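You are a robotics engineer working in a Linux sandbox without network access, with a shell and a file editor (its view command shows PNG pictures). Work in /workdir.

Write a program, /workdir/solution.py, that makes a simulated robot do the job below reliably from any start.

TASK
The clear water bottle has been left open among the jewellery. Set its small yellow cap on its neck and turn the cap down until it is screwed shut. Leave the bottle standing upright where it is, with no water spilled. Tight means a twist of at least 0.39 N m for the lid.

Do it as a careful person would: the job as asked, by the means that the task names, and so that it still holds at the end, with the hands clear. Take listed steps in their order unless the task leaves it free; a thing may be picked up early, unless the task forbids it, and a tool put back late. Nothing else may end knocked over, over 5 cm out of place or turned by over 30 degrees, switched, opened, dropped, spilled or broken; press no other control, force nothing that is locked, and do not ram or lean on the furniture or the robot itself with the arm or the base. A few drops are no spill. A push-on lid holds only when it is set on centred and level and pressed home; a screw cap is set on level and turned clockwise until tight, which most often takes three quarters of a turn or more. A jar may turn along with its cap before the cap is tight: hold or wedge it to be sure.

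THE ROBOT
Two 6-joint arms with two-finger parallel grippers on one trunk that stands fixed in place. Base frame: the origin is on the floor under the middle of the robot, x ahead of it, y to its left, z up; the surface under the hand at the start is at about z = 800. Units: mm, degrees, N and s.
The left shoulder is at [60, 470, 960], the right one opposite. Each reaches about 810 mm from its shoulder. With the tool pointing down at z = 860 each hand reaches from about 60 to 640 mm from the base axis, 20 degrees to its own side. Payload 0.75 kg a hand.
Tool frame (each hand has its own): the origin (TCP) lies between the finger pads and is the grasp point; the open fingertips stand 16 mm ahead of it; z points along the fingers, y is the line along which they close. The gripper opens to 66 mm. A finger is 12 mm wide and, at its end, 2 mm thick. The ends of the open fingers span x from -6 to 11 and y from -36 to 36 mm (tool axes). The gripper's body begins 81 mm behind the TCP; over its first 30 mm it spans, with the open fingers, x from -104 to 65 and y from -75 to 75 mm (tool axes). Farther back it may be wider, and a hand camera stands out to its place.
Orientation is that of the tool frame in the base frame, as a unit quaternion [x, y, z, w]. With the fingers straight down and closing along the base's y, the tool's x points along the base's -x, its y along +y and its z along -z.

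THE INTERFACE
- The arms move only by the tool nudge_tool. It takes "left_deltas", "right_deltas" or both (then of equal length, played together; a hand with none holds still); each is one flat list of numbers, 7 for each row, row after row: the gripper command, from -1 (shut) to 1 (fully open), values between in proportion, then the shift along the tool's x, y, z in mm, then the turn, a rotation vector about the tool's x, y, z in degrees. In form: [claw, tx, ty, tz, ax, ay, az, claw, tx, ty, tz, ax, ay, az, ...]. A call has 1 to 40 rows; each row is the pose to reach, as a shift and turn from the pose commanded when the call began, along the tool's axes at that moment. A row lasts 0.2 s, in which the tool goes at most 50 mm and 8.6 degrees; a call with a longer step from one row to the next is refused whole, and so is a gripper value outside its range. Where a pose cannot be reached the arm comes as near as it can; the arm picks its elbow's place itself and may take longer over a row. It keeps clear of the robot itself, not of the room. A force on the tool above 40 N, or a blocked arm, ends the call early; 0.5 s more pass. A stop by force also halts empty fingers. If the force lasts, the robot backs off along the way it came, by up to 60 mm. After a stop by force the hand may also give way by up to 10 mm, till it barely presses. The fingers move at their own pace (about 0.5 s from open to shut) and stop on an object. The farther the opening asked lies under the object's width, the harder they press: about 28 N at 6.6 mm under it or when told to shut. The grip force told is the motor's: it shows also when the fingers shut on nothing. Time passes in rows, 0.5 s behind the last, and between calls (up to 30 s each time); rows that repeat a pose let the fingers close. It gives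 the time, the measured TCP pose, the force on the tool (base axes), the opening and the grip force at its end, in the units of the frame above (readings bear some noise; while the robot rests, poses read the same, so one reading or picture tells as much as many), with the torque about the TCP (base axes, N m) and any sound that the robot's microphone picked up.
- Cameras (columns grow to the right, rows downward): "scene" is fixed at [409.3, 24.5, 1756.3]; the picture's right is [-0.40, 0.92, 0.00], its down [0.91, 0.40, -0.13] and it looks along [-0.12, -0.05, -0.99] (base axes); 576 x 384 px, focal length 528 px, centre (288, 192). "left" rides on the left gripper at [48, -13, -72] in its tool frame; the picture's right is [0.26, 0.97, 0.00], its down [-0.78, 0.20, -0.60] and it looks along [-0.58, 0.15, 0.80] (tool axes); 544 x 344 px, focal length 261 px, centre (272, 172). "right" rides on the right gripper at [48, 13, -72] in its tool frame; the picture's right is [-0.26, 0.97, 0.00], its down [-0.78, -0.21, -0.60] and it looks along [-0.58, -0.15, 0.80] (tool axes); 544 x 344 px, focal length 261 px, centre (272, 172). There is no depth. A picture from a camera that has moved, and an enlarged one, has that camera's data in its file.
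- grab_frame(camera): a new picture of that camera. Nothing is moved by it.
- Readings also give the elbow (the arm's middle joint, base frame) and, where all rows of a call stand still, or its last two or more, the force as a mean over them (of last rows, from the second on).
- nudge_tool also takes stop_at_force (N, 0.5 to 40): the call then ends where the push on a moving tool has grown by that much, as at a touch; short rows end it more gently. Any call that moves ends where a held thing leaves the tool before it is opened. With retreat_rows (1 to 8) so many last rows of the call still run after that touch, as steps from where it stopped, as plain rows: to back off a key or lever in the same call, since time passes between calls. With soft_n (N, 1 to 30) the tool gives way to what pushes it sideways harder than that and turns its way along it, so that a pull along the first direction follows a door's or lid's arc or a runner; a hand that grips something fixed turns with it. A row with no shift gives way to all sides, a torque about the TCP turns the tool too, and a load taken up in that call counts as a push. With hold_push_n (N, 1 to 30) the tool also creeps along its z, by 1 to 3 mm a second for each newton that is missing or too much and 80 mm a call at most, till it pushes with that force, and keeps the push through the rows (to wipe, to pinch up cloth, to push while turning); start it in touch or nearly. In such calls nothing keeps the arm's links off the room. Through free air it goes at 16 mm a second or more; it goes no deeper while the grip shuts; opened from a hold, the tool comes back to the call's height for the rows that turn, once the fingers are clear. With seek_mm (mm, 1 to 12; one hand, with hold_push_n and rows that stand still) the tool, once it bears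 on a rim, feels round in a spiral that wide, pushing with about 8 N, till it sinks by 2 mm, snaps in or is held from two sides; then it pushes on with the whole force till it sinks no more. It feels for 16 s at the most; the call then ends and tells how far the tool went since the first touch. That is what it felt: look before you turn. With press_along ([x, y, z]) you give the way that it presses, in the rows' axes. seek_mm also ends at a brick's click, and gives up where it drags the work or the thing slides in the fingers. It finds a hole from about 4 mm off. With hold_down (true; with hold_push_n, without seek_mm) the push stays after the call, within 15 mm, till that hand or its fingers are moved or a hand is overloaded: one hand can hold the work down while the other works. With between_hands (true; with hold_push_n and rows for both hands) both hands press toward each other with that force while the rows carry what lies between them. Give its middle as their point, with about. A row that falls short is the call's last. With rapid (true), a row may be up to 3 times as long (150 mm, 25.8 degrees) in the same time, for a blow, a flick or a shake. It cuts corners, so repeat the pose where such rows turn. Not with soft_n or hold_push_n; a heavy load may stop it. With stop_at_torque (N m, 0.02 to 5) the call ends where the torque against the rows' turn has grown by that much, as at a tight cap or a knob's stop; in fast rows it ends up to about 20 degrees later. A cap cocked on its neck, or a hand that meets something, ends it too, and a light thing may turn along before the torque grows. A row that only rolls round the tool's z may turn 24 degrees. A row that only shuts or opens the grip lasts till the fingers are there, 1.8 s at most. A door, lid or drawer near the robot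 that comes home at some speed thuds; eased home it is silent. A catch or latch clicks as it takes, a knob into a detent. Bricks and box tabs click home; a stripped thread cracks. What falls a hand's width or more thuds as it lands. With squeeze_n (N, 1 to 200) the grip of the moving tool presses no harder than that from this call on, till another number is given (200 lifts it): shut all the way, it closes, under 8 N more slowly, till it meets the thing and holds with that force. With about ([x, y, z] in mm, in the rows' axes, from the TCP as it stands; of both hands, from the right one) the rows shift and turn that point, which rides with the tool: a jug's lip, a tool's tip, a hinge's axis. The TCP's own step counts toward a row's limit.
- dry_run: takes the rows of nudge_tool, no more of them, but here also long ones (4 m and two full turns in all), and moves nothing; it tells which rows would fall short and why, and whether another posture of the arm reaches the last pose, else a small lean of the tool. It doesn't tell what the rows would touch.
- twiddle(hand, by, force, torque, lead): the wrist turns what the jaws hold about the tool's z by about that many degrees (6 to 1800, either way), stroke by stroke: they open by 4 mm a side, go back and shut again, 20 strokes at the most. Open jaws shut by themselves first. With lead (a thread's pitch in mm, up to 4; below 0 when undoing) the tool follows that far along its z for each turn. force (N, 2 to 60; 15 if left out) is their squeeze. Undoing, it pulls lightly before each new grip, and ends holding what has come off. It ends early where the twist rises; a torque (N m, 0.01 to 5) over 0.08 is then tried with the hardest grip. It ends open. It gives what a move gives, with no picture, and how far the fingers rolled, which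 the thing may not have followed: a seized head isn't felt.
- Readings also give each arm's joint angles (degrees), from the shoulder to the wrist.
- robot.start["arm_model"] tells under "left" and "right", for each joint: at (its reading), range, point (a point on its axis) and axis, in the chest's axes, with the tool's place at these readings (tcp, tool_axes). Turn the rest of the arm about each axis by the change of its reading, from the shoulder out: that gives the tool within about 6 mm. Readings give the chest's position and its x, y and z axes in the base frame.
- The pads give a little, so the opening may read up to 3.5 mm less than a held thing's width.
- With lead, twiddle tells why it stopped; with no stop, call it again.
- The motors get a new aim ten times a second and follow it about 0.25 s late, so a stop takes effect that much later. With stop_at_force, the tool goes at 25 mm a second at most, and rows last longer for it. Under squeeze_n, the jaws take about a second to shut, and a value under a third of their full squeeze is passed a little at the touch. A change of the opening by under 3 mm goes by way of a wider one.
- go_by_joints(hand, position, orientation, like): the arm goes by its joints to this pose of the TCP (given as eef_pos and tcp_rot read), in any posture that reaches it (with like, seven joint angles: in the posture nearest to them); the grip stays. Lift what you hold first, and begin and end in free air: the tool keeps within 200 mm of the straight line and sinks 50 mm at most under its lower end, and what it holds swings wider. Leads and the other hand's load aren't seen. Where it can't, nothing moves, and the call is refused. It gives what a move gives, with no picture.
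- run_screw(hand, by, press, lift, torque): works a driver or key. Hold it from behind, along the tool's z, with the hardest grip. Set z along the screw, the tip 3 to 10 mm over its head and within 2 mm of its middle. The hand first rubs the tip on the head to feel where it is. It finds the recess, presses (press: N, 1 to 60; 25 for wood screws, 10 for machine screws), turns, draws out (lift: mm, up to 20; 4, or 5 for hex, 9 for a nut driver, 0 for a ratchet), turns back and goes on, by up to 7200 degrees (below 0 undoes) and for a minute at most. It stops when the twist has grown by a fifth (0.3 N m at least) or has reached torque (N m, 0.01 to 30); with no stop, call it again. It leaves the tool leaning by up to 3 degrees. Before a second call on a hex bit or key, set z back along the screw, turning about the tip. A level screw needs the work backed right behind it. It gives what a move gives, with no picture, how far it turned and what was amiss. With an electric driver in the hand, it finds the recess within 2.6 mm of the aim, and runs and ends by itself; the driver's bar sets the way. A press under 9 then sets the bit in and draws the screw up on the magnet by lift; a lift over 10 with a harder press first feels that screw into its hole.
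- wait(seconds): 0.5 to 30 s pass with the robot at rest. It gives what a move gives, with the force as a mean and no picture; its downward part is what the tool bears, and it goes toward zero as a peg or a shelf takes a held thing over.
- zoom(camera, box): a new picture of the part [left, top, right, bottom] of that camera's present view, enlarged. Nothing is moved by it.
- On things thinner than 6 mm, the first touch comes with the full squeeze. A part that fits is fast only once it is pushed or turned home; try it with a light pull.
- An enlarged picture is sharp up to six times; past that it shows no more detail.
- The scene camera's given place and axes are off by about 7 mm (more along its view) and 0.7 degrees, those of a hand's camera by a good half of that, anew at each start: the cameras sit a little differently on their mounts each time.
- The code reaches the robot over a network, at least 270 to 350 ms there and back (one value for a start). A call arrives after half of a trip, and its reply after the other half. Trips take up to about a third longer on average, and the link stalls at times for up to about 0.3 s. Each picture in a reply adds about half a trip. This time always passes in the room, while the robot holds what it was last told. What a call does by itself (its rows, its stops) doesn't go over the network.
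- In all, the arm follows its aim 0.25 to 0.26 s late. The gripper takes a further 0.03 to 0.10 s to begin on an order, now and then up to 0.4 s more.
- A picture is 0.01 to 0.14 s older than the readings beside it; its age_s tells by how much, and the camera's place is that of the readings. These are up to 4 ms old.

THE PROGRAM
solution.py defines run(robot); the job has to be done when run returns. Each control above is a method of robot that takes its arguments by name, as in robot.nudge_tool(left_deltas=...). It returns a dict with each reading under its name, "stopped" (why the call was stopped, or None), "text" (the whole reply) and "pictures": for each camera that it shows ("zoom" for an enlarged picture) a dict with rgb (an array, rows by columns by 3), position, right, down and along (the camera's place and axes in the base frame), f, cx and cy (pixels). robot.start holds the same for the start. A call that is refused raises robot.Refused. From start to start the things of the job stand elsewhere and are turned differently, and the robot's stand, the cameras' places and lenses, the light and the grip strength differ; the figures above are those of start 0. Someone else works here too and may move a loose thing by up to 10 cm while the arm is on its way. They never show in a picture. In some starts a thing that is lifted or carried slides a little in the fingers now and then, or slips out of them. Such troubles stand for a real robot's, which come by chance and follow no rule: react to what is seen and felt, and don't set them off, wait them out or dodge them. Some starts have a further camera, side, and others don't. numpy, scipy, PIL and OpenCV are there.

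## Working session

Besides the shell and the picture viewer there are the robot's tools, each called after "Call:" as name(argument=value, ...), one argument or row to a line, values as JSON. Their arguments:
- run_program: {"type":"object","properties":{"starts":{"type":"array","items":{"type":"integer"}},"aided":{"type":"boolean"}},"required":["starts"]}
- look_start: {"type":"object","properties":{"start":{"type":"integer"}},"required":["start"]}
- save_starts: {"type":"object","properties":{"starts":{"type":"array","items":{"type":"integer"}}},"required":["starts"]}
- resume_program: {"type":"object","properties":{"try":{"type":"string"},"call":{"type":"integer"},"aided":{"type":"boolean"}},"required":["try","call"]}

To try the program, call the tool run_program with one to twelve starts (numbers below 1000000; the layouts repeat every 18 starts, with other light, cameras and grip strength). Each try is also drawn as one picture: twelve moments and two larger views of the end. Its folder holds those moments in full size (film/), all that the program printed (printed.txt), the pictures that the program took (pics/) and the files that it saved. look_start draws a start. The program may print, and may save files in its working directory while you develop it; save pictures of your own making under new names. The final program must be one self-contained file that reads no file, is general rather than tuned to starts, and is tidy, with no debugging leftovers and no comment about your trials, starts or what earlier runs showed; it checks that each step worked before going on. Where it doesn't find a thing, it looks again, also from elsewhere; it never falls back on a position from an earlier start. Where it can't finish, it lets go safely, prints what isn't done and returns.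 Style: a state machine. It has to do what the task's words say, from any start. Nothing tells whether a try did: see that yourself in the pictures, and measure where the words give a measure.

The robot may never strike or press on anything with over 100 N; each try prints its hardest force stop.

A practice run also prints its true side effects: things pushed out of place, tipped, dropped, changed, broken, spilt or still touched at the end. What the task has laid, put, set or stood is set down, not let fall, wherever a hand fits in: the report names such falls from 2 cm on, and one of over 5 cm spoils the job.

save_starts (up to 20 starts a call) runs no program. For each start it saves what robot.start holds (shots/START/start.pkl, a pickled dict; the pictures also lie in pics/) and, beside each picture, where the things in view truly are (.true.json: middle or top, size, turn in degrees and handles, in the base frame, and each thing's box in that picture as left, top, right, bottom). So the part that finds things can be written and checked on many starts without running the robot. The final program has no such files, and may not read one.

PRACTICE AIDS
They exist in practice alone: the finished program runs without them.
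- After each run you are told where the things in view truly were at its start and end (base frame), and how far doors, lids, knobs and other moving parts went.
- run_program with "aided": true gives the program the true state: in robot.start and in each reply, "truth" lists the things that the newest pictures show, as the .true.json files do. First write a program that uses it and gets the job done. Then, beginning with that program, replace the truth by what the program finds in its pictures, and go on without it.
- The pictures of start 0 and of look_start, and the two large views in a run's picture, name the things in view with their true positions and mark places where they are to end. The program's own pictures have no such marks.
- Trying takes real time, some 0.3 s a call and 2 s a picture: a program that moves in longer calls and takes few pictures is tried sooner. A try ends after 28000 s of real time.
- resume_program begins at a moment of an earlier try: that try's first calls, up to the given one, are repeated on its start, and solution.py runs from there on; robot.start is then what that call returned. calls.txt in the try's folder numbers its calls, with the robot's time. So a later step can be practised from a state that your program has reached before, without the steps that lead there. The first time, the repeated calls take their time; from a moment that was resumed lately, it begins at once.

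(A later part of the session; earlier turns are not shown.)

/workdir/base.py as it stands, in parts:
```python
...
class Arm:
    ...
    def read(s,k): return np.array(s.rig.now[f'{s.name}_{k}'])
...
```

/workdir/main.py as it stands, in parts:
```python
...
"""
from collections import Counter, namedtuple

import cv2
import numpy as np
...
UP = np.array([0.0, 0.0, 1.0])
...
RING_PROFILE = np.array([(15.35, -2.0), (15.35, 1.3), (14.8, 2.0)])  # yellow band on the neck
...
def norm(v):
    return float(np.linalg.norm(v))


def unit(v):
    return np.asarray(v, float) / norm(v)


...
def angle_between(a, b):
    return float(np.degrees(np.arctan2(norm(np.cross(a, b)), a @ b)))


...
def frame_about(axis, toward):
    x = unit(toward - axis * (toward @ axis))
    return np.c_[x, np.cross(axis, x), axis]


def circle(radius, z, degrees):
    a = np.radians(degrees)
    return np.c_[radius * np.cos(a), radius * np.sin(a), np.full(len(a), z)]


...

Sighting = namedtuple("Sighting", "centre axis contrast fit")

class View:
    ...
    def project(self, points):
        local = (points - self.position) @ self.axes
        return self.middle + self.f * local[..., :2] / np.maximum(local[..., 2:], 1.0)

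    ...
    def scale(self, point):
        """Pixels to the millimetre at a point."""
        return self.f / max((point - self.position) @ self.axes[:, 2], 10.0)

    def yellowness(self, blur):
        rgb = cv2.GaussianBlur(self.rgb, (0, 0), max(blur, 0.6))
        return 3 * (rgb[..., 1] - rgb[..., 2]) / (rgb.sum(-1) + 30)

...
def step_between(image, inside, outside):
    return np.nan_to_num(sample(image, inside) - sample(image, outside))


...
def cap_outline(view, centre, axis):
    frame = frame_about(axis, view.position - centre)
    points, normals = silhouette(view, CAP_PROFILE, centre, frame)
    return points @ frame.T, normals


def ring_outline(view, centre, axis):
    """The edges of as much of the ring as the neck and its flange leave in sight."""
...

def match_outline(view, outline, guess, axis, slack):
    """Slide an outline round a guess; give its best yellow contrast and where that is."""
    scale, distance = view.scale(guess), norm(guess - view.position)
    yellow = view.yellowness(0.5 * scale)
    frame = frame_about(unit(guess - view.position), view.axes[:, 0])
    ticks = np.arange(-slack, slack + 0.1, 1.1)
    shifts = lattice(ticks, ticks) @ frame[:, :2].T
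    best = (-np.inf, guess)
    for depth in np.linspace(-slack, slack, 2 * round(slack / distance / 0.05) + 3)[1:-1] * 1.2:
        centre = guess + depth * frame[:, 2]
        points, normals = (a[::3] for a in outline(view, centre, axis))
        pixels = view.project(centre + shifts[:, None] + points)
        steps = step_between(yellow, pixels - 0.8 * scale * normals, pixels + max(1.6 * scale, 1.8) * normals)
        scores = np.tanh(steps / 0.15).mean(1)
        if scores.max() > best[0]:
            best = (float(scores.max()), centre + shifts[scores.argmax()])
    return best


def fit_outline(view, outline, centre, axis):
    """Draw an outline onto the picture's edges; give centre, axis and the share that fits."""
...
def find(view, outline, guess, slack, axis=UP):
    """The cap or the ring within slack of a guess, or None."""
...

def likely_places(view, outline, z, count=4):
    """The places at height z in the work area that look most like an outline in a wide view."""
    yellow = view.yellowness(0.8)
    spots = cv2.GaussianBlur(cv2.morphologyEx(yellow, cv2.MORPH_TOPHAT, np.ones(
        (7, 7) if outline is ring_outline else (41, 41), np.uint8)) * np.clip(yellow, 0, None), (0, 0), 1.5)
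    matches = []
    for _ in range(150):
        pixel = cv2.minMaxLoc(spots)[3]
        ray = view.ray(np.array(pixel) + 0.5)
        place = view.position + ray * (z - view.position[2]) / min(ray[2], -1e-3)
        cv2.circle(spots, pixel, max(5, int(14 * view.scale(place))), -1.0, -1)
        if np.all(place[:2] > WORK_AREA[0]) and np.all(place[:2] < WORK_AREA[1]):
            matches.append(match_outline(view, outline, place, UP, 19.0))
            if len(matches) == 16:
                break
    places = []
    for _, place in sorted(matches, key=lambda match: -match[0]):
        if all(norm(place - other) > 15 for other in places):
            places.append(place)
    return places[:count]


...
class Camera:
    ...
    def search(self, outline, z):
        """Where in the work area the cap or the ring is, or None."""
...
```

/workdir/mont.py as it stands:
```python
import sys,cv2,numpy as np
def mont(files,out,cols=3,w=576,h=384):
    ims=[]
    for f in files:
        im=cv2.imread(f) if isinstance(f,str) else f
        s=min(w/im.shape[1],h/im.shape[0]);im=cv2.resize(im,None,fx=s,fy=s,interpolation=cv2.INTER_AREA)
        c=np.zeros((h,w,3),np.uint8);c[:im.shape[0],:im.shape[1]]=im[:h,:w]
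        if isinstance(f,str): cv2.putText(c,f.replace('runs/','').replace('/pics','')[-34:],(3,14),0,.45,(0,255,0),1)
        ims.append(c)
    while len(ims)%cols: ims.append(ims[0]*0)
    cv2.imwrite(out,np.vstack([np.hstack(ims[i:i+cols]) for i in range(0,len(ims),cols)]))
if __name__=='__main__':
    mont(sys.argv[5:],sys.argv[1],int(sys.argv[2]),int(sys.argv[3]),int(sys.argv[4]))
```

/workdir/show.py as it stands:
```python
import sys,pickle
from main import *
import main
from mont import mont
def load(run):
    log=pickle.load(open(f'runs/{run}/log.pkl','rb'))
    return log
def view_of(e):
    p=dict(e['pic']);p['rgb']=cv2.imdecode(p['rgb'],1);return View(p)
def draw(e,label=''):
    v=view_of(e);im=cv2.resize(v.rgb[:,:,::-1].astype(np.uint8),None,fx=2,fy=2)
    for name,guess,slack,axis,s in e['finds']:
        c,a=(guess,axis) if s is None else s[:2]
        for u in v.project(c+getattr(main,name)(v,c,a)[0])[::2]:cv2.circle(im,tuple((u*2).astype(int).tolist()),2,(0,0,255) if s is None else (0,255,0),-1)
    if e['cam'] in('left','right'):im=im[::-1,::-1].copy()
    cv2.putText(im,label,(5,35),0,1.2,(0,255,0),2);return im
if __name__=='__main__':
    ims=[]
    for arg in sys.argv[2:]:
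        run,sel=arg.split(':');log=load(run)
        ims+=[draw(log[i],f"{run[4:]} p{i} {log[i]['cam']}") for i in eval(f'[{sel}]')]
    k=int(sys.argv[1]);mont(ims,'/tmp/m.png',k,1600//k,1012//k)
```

View /tmp/m.png

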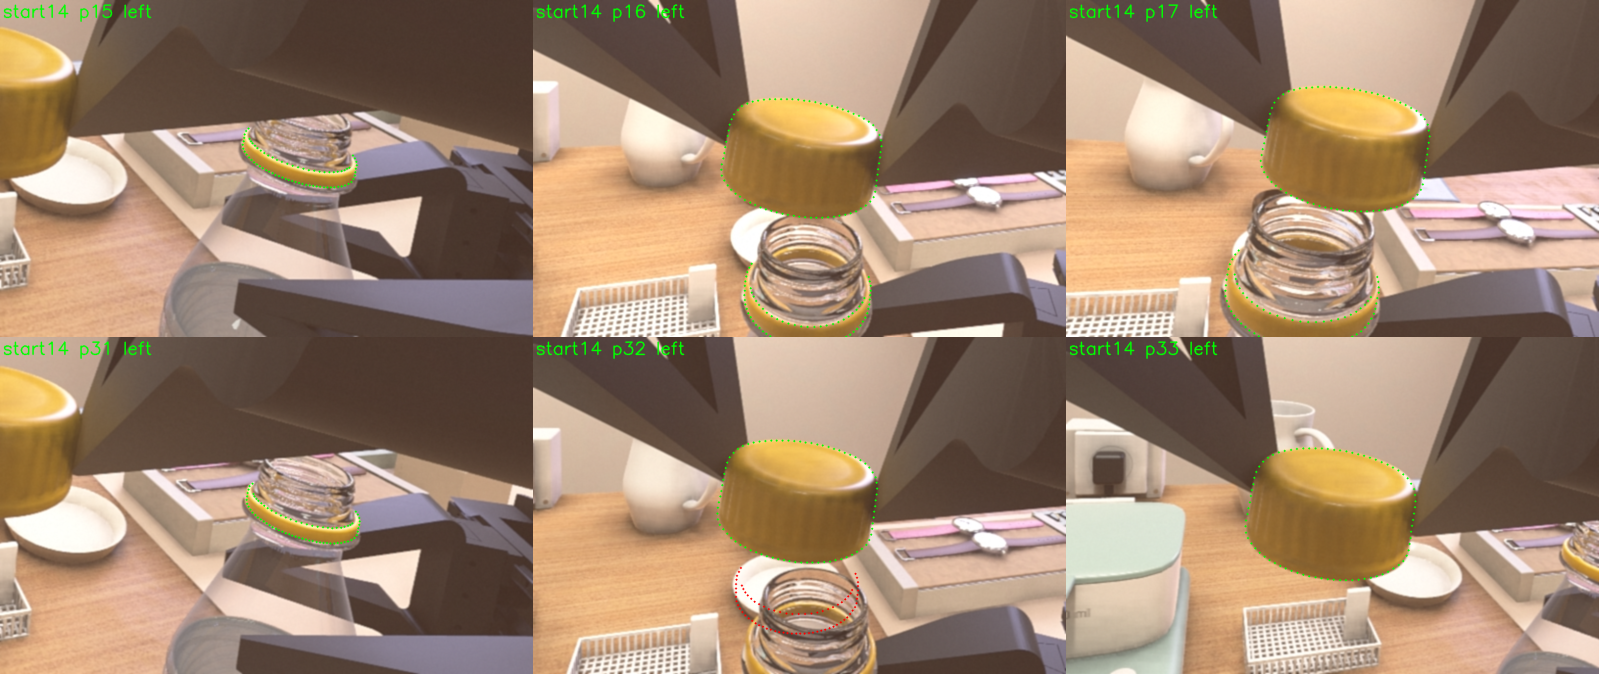

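```bash
cd /workdir && cat > tw.py <<'E'
import sys,re,glob
for pat in sys.argv[1:]:
  for d in sorted(glob.glob(f'runs/{pat}*'),key=lambda d:int(d.split('start')[1])):
    T=open(d+'/log.txt').read()
    if 'STATE inspect' not in T:continue
    L=T.split('STATE inspect')[0].split('STATE turn_cap',1)[1].split('\n')
    out=[];on=True
    for l in L:
        if l.startswith('STATE'):on='turn_cap' in l;out+=['|']*on
        m=re.search(r'Mz (\S+) (\S+) g (\S+)',l);w=re.search(r'w\[.*?\]y(-?\d+)t\d+ l\[.*?\]y(-?\d+)',l)
        if on and m and float(m.group(3))<40:out.append(f"{float(m.group(1))*100:.0f}/{-float(m.group(2))*100:.0f}"+(f"({w.group(1)},{(int(w.group(1))-int(w.group(2)))%360})" if w else ''))
    g=re.findall(r' g (\S+) q',T.split('STATE sight_neck')[0])[-1]
    print(d[5:],'g',g,' '.join(out[-11:-1]))
E
python tw.py 013 014
```

```text
Traceback (most recent call last):
  File "/workdir/tw.py", line 12, in <module>
    g=re.findall(r' g (\S+) q',T.split('STATE sight_neck')[0])[-1]
      ~~~~~~~~~~~~~~~~~~~~~~~~~~~~~~~~~~~~~~~~~~~~~~~~~~~~~~~~^^^^
IndexError: list index out of range
```

```bash
cd /workdir && sed -i "s/r' g (\\\\S+) q',T/r' g (\\\\S+) ',T/" tw.py && python tw.py 013 014
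```

```text
013_start0 g 65.7 |
013_start1 g 65.8 |
013_start6 g 66.0 | |
013_start11 g 66.0 | |
013_start13 g 59.5 | |
013_start28 g 65.9 |
014_start2 g 45.2 27/-20(-179,115) 28/-11(-179,122) 25/-5(-179,122) | 17/-0(-179,132) 30/9(-179,143) 46/25(180,152) 60/45(178,153) 64/49(175,153) 67/51(175,155)
014_start5 g 45.4 14/36(110,56) 21/18(110,67) 48/50(110,76) -39/4(109,75) | 54/45(108,84) 65/56(107,87) 14/25(103,86) 86/73(100,91) 93/73(98,92)
014_start7 g 46.1 19/-0(129,345) 10/11(129,356) 10/-4(129,7) 6/-7(129,18) 24/10(129,29) 64/29(129,39) 72/28(128,41) 68/33(128,43) 76/46(128,43) 88/39(128,44)
014_start9 g 45.4 21/-0(-119,192) 54/25(-119,201) 61/30(-119,205) 74/38(-120,207) 81/37(-121,208) 62/39(-122,210) 33/7(-122,210) | 74/44(-127,213) 77/41(-127,214)
014_start12 g 48.8 27/-19(172,24) 28/4(172,35) 21/6(172,45) 7/1(172,56) 10/-15(172,67) 48/11(172,78) 72/17(172,82) 78/29(172,85) 88/32(171,88) 86/40(169,89)
```

```bash
cd /workdir && awk '/STATE hold_bottle/,/STATE sight_neck/' runs/014_start5/log.txt | grep -E " p[0-9]+ right|miss" | cut -c1-150; python show.py 3 014_start5:11,12,13,14,20,21
```

```text
#25 41.8 r [565.8 5.9 996.6] miss [-5.8 4.5 -2.9] e [-4.4 2.1 1.2] h61 F [-15 -11 2] Mz 0.18 0.10 g 66.0 q [36 42 77 -44 -38 38] w[618 89 906]y115t0 l
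 p11 right ring [595.6 106.8 991.8] d [-22.3 22.4 -7.7] tilt [-3.4 1.8] 0.86 0.77 tool [5.6 22.2 102.8]
#27 44.9 r [578.8 70.6 983.6] miss [2.3 -1.1 -0.2] e [0.2 -1. 0.7] h61 F [-16 -17 3] Mz 0.20 0.05 g 66.0 q [41 54 57 -46 -28 40] w[618 89 906]y115t0 l
 p12 right ring [598.2 106.3 995.1] d [2.5 -0.5 3.3] tilt [-6.2 -0.1] 0.67 0.70 tool [-11.6 -0.3 40.6]
#29 47.4 r [599. 106.3 986.1] miss [0.5 0.2 -1.] e [1.3 -0.8 0.9] h61 F [-10 -13 8] Mz 0.39 0.04 g 66.0 q [42 67 30 -74 -20 70] w[618 89 906]y115t0 l[
 p13 right ring [602.9 107.6 1000.] d [4.7 1.4 4.9] tilt [-10.8 -1.5] 0.56 0.66 tool [-13.8 -3.5 2.8]
#31 49.2 r [603.2 108.7 992.] miss [-0. 1.3 -0.1] e [-2.2 3.4 0.8] h61 F [-8 -8 10] Mz 0.37 0.07 g 66.0 q [42 70 23 -81 -19 78] w[618 89 906]y115t0 l[
 p14 right ring MISS [602.9 107.6 1000.]
#34 52.6 r [603.5 107.4 970.5] miss [-0.5 -1. -9.] e [-1.3 1.2 3.1] h61 F [1 4 0] Mz -0.46 0.05 g 66.0 q [42 71 26 -72 -20 69] w[618 89 906]y115t0 l[5
#43 71.0 l [571.4 195.5 1070.1] miss [5. 9.4 -6.3] e [-2.8 0.1 -7.4] h-19 F [-16 10 -7] Mz -0.07 -0.09 g 30.4 q [31 17 76 -13 44 18] w[618 89 906]y115
#46 78.8 r [570. 1.3 991.4] miss [-1.6 -0.1 -8.1] e [-3.7 0.8 1.9] h61 F [-14 -11 1] Mz 0.23 -0.08 g 66.0 q [36 43 76 -45 -38 38] w[618 89 906]y115t0 
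 p18 right ring [595.2 106.3 991.1] d [-22.8 21.9 -8.4] tilt [-3.5 1.4] 0.85 0.77 tool [0.2 28.5 104.1]
#48 82.2 r [578.2 70.1 981.4] miss [2.2 -1.1 -1.7] e [1.3 -2.5 0.2] h61 F [-15 -18 4] Mz 0.22 -0.08 g 66.0 q [41 54 57 -46 -28 39] w[618 89 906]y115t0
 p19 right ring [597.9 106.2 995.] d [2.8 -0. 3.9] tilt [-6.2 0.2] 0.67 0.73 tool [-13.7 -0.5 41.1]
#50 84.7 r [597.5 107.5 984.8] miss [-0.8 1.5 -2.2] e [1.3 -1.1 -1.2] h61 F [-11 -13 8] Mz 0.36 -0.04 g 66.0 q [42 67 30 -71 -20 66] w[618 89 906]y115
 p20 right ring [601.9 106.6 997.9] d [3.9 0.4 2.9] tilt [-9.7 -0.9] 0.57 0.65 tool [-12.8 -5. 1.2]
#52 86.4 r [601. 107.6 990.7] miss [-1.2 1.2 0.8] e [-1.8 1.8 -0.5] h61 F [-10 -11 10] Mz 0.39 -0.11 g 66.0 q [42 68 27 -76 -19 73] w[618 89 906]y115t
 p21 right ring [602.2 104.2 995.1] d [0.3 -2.4 -2.7] tilt [-7.9 -0.3] 0.59 0.69 tool [-4.3 -2.9 -2.4]
#54 88.3 r [603.1 105.5 987.9] miss [0.6 1.5 0.8] e [0.5 3.6 -20.5] h61 F [8 11 -10] Mz -0.42 -0.05 g 66.0 q [42 68 27 -74 -19 70] w[618 89 906]y115t0
 p22 right ring [599.8 101.6 987.9] d [-2.4 -2.5 -7.2] tilt [10.5 0.6] 0.59 0.45 tool [-0.1 0.9 -5.]
#56 91.2 r [602.8 100.2 957.4] miss [1.5 -0.6 4.4] e [-0.3 2.5 3.9] h61 F [0 1 3] Mz -0.17 -0.07 g 66.0 q [42 69 32 -60 -23 54] w[618 89 906]y115t0 l[
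#57 92.4 r [599.6 101.6 943.9] miss [-1.7 0.8 -9.1] e [1.1 -0.4 -22.9] h61 F [14 14 -10] Mz 0.35 -0.08 g 66.0 q [42 69 33 -60 -22 55] w[618 89 906]y11
#58 93.9 r [601.6 102.1 955.7] miss [0.3 1.3 2.7] e [-1.4 2. -30.] h60 F [-2 -4 -5] Mz 0.32 -0.05 g 66.0 q [42 69 32 -60 -22 55] w[618 89 906]y115t0 l
```

View /tmp/m.png

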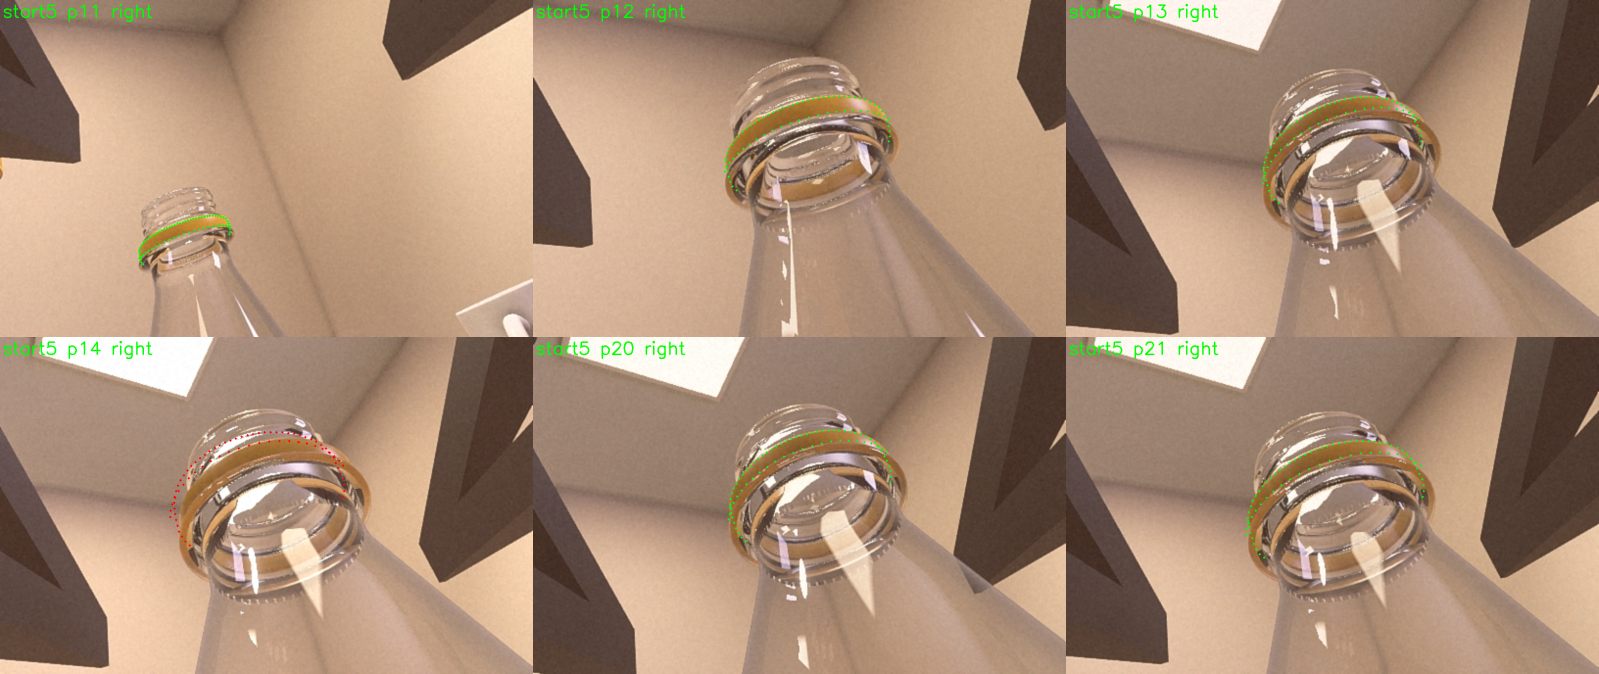

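```bash
cd /workdir && cp main.py main_v2.py && python - <<'E'
s=open('main.py').read()
s=s.replace('''from collections import Counter, namedtuple
''','''from collections import Counter, namedtuple
from functools import partial
''')
s=s.replace('''Sighting = namedtuple("Sighting", "centre axis contrast fit")''','''Sighting = namedtuple("Sighting", "centre axis contrast fit over_ring", defaults=[None])''')
s=s.replace('''def match_outline(view, outline, guess, axis, slack):''','''def capped_neck_outline(height, view, centre, axis):
    """The cap together with the ring, over which it sits at this height."""
    cap, ring = cap_outline(view, centre, axis), ring_outline(view, centre - height * axis, axis)
    return np.r_[cap[0], ring[0] - height * axis], np.r_[cap[1], ring[1]]


def match_outline(view, outline, guess, axis, slack):''')
s=s.replace('''def likely_places(''','''def find_cap_on_neck(view, guess, slack, axis):
    """The cap within slack of a guess, with its height over the ring below it, or None."""
    if view is None:
        return None
    matches = [match_outline(view, partial(capped_neck_outline, height), guess, axis, slack)
               for height in (10.0, 12.0, 14.0, 16.0, 19.5)]
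    cap = find(view, cap_outline, max(matches, key=lambda match: match[0])[1], 2.2, axis)
    if cap is None:
        return None
    heights = np.arange(8.0, 23.0, 0.2)
    lower_edge = circle(*RING_PROFILE[0], np.linspace(-55, 55, 40)) @ frame_about(cap.axis, view.position - cap.centre).T
    inside, outside = (view.project(cap.centre + lower_edge - (heights + step)[:, None, None] * cap.axis)
                       for step in (-0.8, 0.8))
    steps = step_between(view.yellowness(0.4 * view.scale(cap.centre)), inside, outside).mean(1)
    return cap._replace(over_ring=float(heights[steps.argmax()]) if steps.max() > 0.1 else None)


def likely_places(''')
open('main.py','w').write(s)
E
cat > t8.py <<'E'
import glob,pickle,time,sys
from show import *
np.set_printoptions(precision=1,suppress=True,linewidth=200)
ims=[];bad=[]
for d in sys.argv[1:]:
    log=load(d);out=[]
    for i,e in enumerate(log):
        c=e['cam']
        if c not in('left','right') or not 55<e['now'][c+'_grip_width']<62 or not e['finds']:continue
        n,g,sl,ax,s=e['finds'][0]
        if n!='cap_outline':continue
        v=view_of(e);t=time.time()
        r=find_cap_on_neck(v,g,max(sl,22) if sl>10 else sl,ax)
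        T={t['name']:t for t in e['truth']}
        z=T['lid']['centre'][2]-1000 if 'lid' in T else -1
        out.append(f"{i}:"+('MISS' if r is None else f"{r.contrast+r.fit:.1f},{r.over_ring and round(r.over_ring,1)}/{z:.0f}"+('*' if s is None or norm(s[0]-r.centre)>1.5 else '')))
        if r is None or r.contrast+r.fit<1.4:
            e['finds']=[(n,g,sl,ax,r)];ims.append(draw(e,f'{d[4:]} p{i}'))
    print(d,' '.join(out),flush=True)
if ims:mont(ims[:20],'/tmp/m.png',5,320,202)
E
time python t8.py 014_start2 014_start5 014_start7 014_start9 014_start12
```

```text
014_start2 22:1.9,13.4/13* 23:1.9,13.2/13 24:1.9,13.0/13 25:1.9,13.2/13 26:1.8,13.2/13 27:1.9,13.4/13 28:1.9,13.4/13 29:1.9,12.8/13 30:2.0,12.6/13 31:1.9,12.6/13 32:1.9,12.6/13 33:1.9,12.6/13 34:1.9,12.6/13 35:1.8,12.4/13 36:1.9,12.6/13 37:1.9,12.6/13 38:1.9,11.8/12 39:1.9,11.6/12 40:1.8,11.6/12 41:1.8,11.6/12 42:1.8,11.0/11 43:1.9,10.8/11 44:1.9,10.8/11 45:1.8,10.6/11 46:1.7,10.4/10* 47:1.5,10.6/10* 48:1.7,10.4/10* 49:1.8,10.6/10 50:1.9,10.6/10 51:1.9,10.4/10 52:1.8,10.4/10 53:1.9,10.4/10
014_start5 31:1.9,13.6/14 32:1.9,13.4/14 33:1.9,13.4/14 34:1.9,13.4/14 35:1.9,13.0/13 36:1.9,13.0/13 37:1.9,12.8/13 38:1.9,12.8/13 39:1.9,12.8/13 40:1.9,12.8/13 41:1.9,12.6/13 42:1.9,12.6/13 43:1.9,12.4/13 44:1.9,12.4/13 45:1.9,12.4/13 46:1.9,12.4/13 47:1.9,12.4/13 48:1.9,12.0/12 49:1.9,12.0/12 50:1.9,12.2/12 51:1.9,12.0/12 52:1.8,11.6/11 53:1.9,11.6/11 54:1.9,11.6/11 55:1.9,11.6/11 56:1.9,11.6/11 57:1.9,11.6/11 58:1.9,11.6/11 59:1.9,11.6/11 60:1.9,11.0/11 61:1.8,11.0/11 62:1.9,11.0/11 63:1.9,11.0/11 64:1.9,11.0/11 65:1.9,11.0/11 66:1.8,10.6/11 67:1.6,10.6/10 68:1.9,10.6/10 69:1.9,10.6/10 70:1.9,10.6/10 71:1.9,10.6/10 72:1.5,10.4/10* 73:MISS 74:1.6,10.4/10* 75:1.8,10.4/10 76:1.9,10.4/10 77:1.9,10.4/10 78:1.8,10.4/10 79:1.9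,10.4/10 80:1.9,10.4/10 81:1.6,10.2/10* 82:MISS 83:1.7,10.2/10* 84:1.9,10.4/10 85:1.9,10.4/10 86:1.9,10.4/10 87:1.9,10.4/10 88:1.9,10.4/10 89:1.6,10.2/10* 90:MISS 91:1.6,10.2/10* 92:1.8,10.4/10 93:1.9,10.4/11 94:1.8,10.4/10 95:1.9,10.4/10 96:1.9,10.2/10 97:1.8,10.2/11 98:1.8,10.2/11 99:1.9,8.2/11 100:1.8,8.2/11 101:1.9,8.2/11 102:1.3,None/11 103:1.2,None/11 104:MISS 105:1.9,None/11 106:1.8,10.4/11 107:1.9,10.4/11 108:1.9,None/11 109:1.9,None/11 110:1.9,None/11
014_start7 22:1.9,13.4/13 23:1.9,13.4/13 24:1.9,13.6/13 25:2.0,13.4/13 26:1.9,12.4/13 27:1.9,12.6/12 28:1.9,12.8/12 29:1.9,12.6/12 30:1.9,12.6/12 31:1.9,12.6/12 32:1.9,11.4/12 33:MISS 34:1.8,11.6/11 35:1.9,11.6/11 36:1.9,10.4/11
014_start9 22:1.4,13.2/13* 23:1.9,13.0/13 24:MISS 25:1.2,None/13 26:1.9,None/13 27:1.9,13.4/14 28:1.4,None/14 29:1.9,13.0/14 30:1.9,13.4/14 31:1.9,13.4/14 32:1.9,13.4/14 33:1.9,13.4/14 34:1.9,13.4/14 35:2.0,12.4/13 36:2.0,12.4/13 37:1.8,12.2/13 38:1.9,12.4/13 39:1.9,11.4/12 40:2.0,11.4/12 41:1.9,11.4/12 42:1.9,11.4/11 43:1.9,11.4/11 44:1.9,11.6/11 45:1.9,11.4/11 46:1.9,11.4/12 47:1.9,11.4/12 48:1.9,11.4/12 49:1.9,11.4/12 50:1.9,11.4/12 51:1.9,11.6/12 52:1.9,11.4/12 53:1.9,11.4/12 54:1.9,11.4/12 55:1.9,11.4/12 56:1.9,10.6/11 57:1.9,10.4/11 58:1.9,10.4/11 59:1.9,10.6/11 60:1.9,10.6/11 61:1.9,10.4/11 62:1.9,10.4/11 63:1.9,10.4/11 64:1.9,10.4/11 65:1.9,10.4/11
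014_start12 20:1.9,13.4/13* 21:1.9,13.4/13 22:1.7,None/13 23:1.9,13.0/13 24:2.0,13.4/13 25:2.0,13.4/13 26:2.0,13.2/13 27:2.0,13.4/13 28:1.9,12.2/12 29:2.0,12.2/12 30:1.9,12.4/12 31:1.9,12.4/12 32:1.9,12.4/12 33:1.9,11.2/11 34:1.9,11.2/11 35:1.9,11.4/11 36:1.9,11.4/11 37:1.9,11.4/11 38:1.9,10.6/10
real	1m58.990s
user	1m54.100s
sys	0m3.523s
```

View /tmp/m.png

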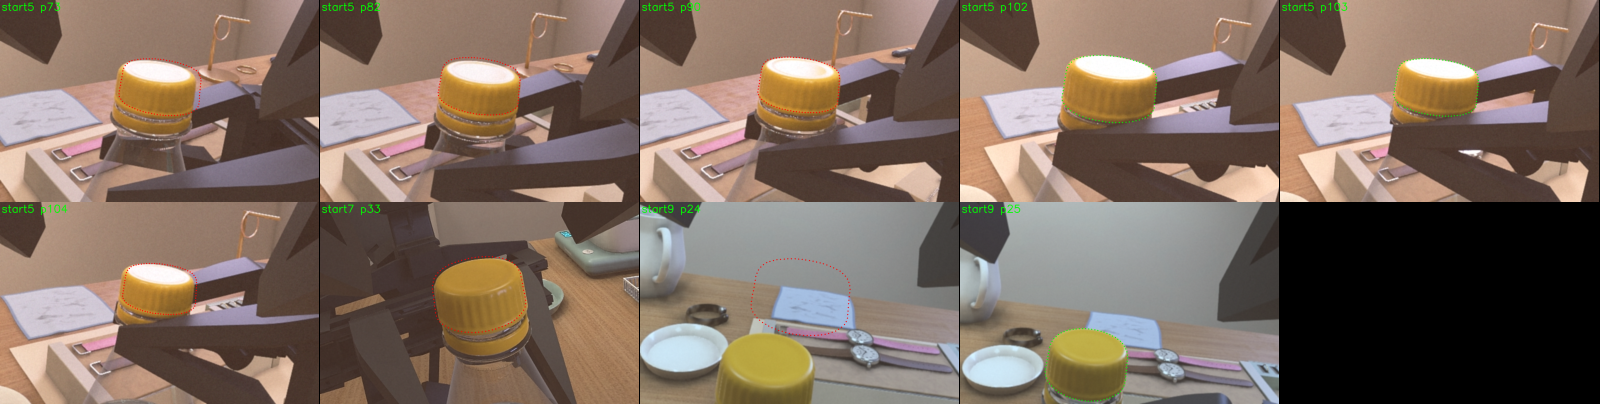

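```bash
cd /workdir && cat > t9.py <<'E'
from show import *
np.set_printoptions(precision=1,suppress=True,linewidth=200)
for d,I in(('014_start5',(73,82,104)),('014_start7',(33,))):
    log=load(d)
    for i in I:
        e=log[i];n,g,sl,ax,s=e['finds'][0];v=view_of(e);sl=max(sl,22)
        fr=frame_about(unit(g-v.position),UP)
        M=[match_outline(v,partial(capped_neck_outline,h),g,ax,sl) for h in(10,12,14,16,19.5)]
        c=max(M,key=lambda m:m[0])[1];k,c2=match_outline(v,cap_outline,c,ax,2.2);c3,a,f=fit_outline(v,cap_outline,c2,ax)
        print(d,i,[(round(m[0],2),(m[1]-g)@fr) for m in M[:3]],round(k,2),(c2-g)@fr,(c3-g)@fr,f,angle_between(a,ax))
E
python t9.py
```

```text
014_start5 73 [(0.43, array([-0.3, -2.4,  0. ])), (0.7, array([-3.5, -1.7, 21.6])), (0.57, array([-0.3, -2.4,  7.2]))] 0.6 [-3.5 -1.7 21.6] [-1.3 -1.8  0.8] 0.9625 2.1009678119587423
014_start5 82 [(0.45, array([-0.9, -0. , -7.2])), (0.66, array([-4.2,  0.6, 21.6])), (0.55, array([ 0.2, -0.2,  0. ]))] 0.54 [-4.2  0.6 21.6] [-1.7  0.3 -1. ] 0.9625 2.4081929876650054
014_start5 104 [(0.44, array([ 2.9, -1.6,  7.7])), (0.41, array([ 5.1, -2.1,  7.7])), (0.42, array([ 7.5, -1.4,  0. ]))] 0.29 [ 2.9 -1.6  7.7] [-1.4 -1.1 -3.2] 0.55625 32.083325181124366
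014_start7 33 [(0.62, array([-2.3,  0.7,  0. ])), (0.89, array([-1.3,  0.9,  5.3])), (0.92, array([-1.3,  0.9, 10.6]))] 0.91 [-1.3  0.9 10.6] [-0.8  0.5 -0.7] 0.85625 0.9178445194255964
```

```bash
cd /workdir && python - <<'E'
s=open('main.py').read()
s=s.replace('''    cap = find(view, cap_outline, max(matches, key=lambda match: match[0])[1], 2.2, axis)
    if cap is None:
        return None
    heights = np.arange(8.0, 23.0, 0.2)
    lower_edge = circle(*RING_PROFILE[0], np.linspace(-55, 55, 40)) @ frame_about(cap.axis, view.position - cap.centre).T
''','''    guess = fit_outline(view, cap_outline, max(matches, key=lambda match: match[0])[1], axis)[0]
    cap = find(view, cap_outline, guess, 2.2, axis)
    if cap is None or angle_between(cap.axis, axis) > 18:
        return None
    heights, frame = np.arange(9.0, 23.0, 0.2), frame_about(cap.axis, view.position - cap.centre)
    lower_edge = circle(*RING_PROFILE[0], np.linspace(-55, 55, 40)) @ frame.T
''')
open('main.py','w').write(s)
E
time python t8.py 014_start5 014_start7 | tr ' ' '\n' | grep -E "MISS|\*|start" | tr '\n' ' '; ls runs/013_start13; grep -c . runs/013_start13/log.txt; cat runs/012_start14/calls.txt | tail -8 | cut -c1-200
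```

```text
014_start5 72:1.6,10.4/10* 73:1.6,10.4/10* 74:1.6,10.4/10* 81:1.6,10.2/10* 82:1.6,10.2/10* 83:1.6,10.2/10* 89:1.6,10.2/10* 90:1.0,11.0/10* 91:1.6,10.2/10* 104:1.5,None/11* 014_start7 calls.txt
film
film.png
log.pkl
log.txt
pics
printed.txt
solution.py
160
35 57.1 s nudge_tool
36 59.0 s nudge_tool
37 61.1 s nudge_tool
38 63.5 s nudge_tool
39 66.9 s nudge_tool
40 68.9 s nudge_tool
41 71.4 s nudge_tool
42 73.3 s nudge_tool
real	1m7.207s
user	1m3.031s
sys	0m4.082s
```

```bash
cd /workdir && diff main_v2.py main.py; grep -n "^class \|^# ----\|    # ----" main.py; tail -c 1500 runs/015_start14/printed.txt; grep -o "the left tool went since.*" runs/015_start14/log.txt | cut -c1-400; grep -o "stopped in row 2.*" runs/014_start9/log.txt | head -1
```

```text
8a9
> from functools import partial
131c132
< Sighting = namedtuple("Sighting", "centre axis contrast fit")
---
> Sighting = namedtuple("Sighting", "centre axis contrast fit over_ring", defaults=[None])
205a207,212
> def capped_neck_outline(height, view, centre, axis):
>     """The cap together with the ring, over which it sits at this height."""
>     cap, ring = cap_outline(view, centre, axis), ring_outline(view, centre - height * axis, axis)
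>     return np.r_[cap[0], ring[0] - height * axis], np.r_[cap[1], ring[1]]
> 
> 
275a283,300
> 
> 
> def find_cap_on_neck(view, guess, slack, axis):
>     """The cap within slack of a guess, with its height over the ring below it, or None."""
>     if view is None:
>         return None
>     matches = [match_outline(view, partial(capped_neck_outline, height), guess, axis, slack)
>                for height in (10.0, 12.0, 14.0, 16.0, 19.5)]
>     guess = fit_outline(view, cap_outline, max(matches, key=lambda match: match[0])[1], axis)[0]
>     cap = find(view, cap_outline, guess, 2.2, axis)
>     if cap is None or angle_between(cap.axis, axis) > 18:
>         return None
>     heights, frame = np.arange(9.0, 23.0, 0.2), frame_about(cap.axis, view.position - cap.centre)
>     lower_edge = circle(*RING_PROFILE[0], np.linspace(-55, 55, 40)) @ frame.T
>     inside, outside = (view.project(cap.centre + lower_edge - (heights + step)[:, None, None] * cap.axis)
>                        for step in (-0.8, 0.8))
>     steps = step_between(view.yellowness(0.4 * view.scale(cap.centre)), inside, outside).mean(1)
>     return cap._replace(over_ring=float(heights[steps.argmax()]) if steps.max() > 0.1 else None)
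59:# ---------------------------------------------------------------- geometry
130:# ---------------------------------------------------------------- seeing
135:class View:
350:# ---------------------------------------------------------------- the robot
352:class Stopped(Exception):
356:class GiveUp(Exception):
360:class Link:
373:class Camera:
427:class HandCamera(Camera):
453:class Arm:
616:# ---------------------------------------------------------------- the job
618:class Job:
655:    # ---- finding and planning
752:    # ---- moves
845:    # ---- states
e "<frozen runpy>", line 88, in _run_code
  File "solution.py", line 1128, in run
    try: (globals().get('EXP') or Job.run)(j)
         ~~~~~~~~~~~~~~~~~~~~~~~~~~~~~~~~~^^^
  File "solution.py", line 1140, in EXP
    a.steer(a.position+[0,0,12],ax)
    ~~~~~~~^^^^^^^^^^^^^^^^^^^^^^^^
  File "solution.py", line 1091, in _s
    _st(self,position,axes,pace,after)
    ~~~^^^^^^^^^^^^^^^^^^^^^^^^^^^^^^^
  File "solution.py", line 558, in steer
    self.go(goal[0] + offset[:3], rotation(np.degrees(offset[3:] / WRIST_TO_TCP)) @ axes, pace, not after)
    ~~~~~~~^^^^^^^^^^^^^^^^^^^^^^^^^^^^^^^^^^^^^^^^^^^^^^^^^^^^^^^^^^^^^^^^^^^^^^^^^^^^^^^^^^^^^^^^^^^^^^^
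  File "solution.py", line 539, in go
    self.play([(origin + (position - origin) * share, rotation(turn * share) @ frame)
    ~~~~~~~~~^^^^^^^^^^^^^^^^^^^^^^^^^^^^^^^^^^^^^^^^^^^^^^^^^^^^^^^^^^^^^^^^^^^^^^^^
               for share in np.arange(1, rows + 1) / rows])
               ^^^^^^^^^^^^^^^^^^^^^^^^^^^^^^^^^^^^^^^^^^^^
  File "solution.py", line 532, in play
    self.check(self.link.call("nudge_tool", **{f"{self.name}_deltas": [float(x) for x in rows]}))
    ~~~~~~~~~~^^^^^^^^^^^^^^^^^^^^^^^^^^^^^^^^^^^^^^^^^^^^^^^^^^^^^^^^^^^^^^^^^^^^^^^^^^^^^^^^^^^
  File "solution.py", line 523, in check
    raise Stopped(f"the {self.name} hand fell short of its goal")
<run_path>.Stopped: the left hand fell short of its goal
the left tool went since the first touch: [-0.1, 1.4, -5.9] stopped in row 10 (left hand): it sank and bears again, or is held from two sides; the commanded pose is now the measured one
the left tool went since the first touch: [5.8, -0.5, -6.4] stopped in row 10 (left hand): it sank and bears again, or is held from two sides; the commanded pose is now the measured one
the left tool went since the first touch: [-5.2, 2.1, -2.0]
the left tool went since the first touch: [5.6, -4.9, -3.5]
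stopped in row 2 (left hand): the force on the tool passed its limit at 40 N (the readings are from after the stop); the commanded pose is now the measured one
```

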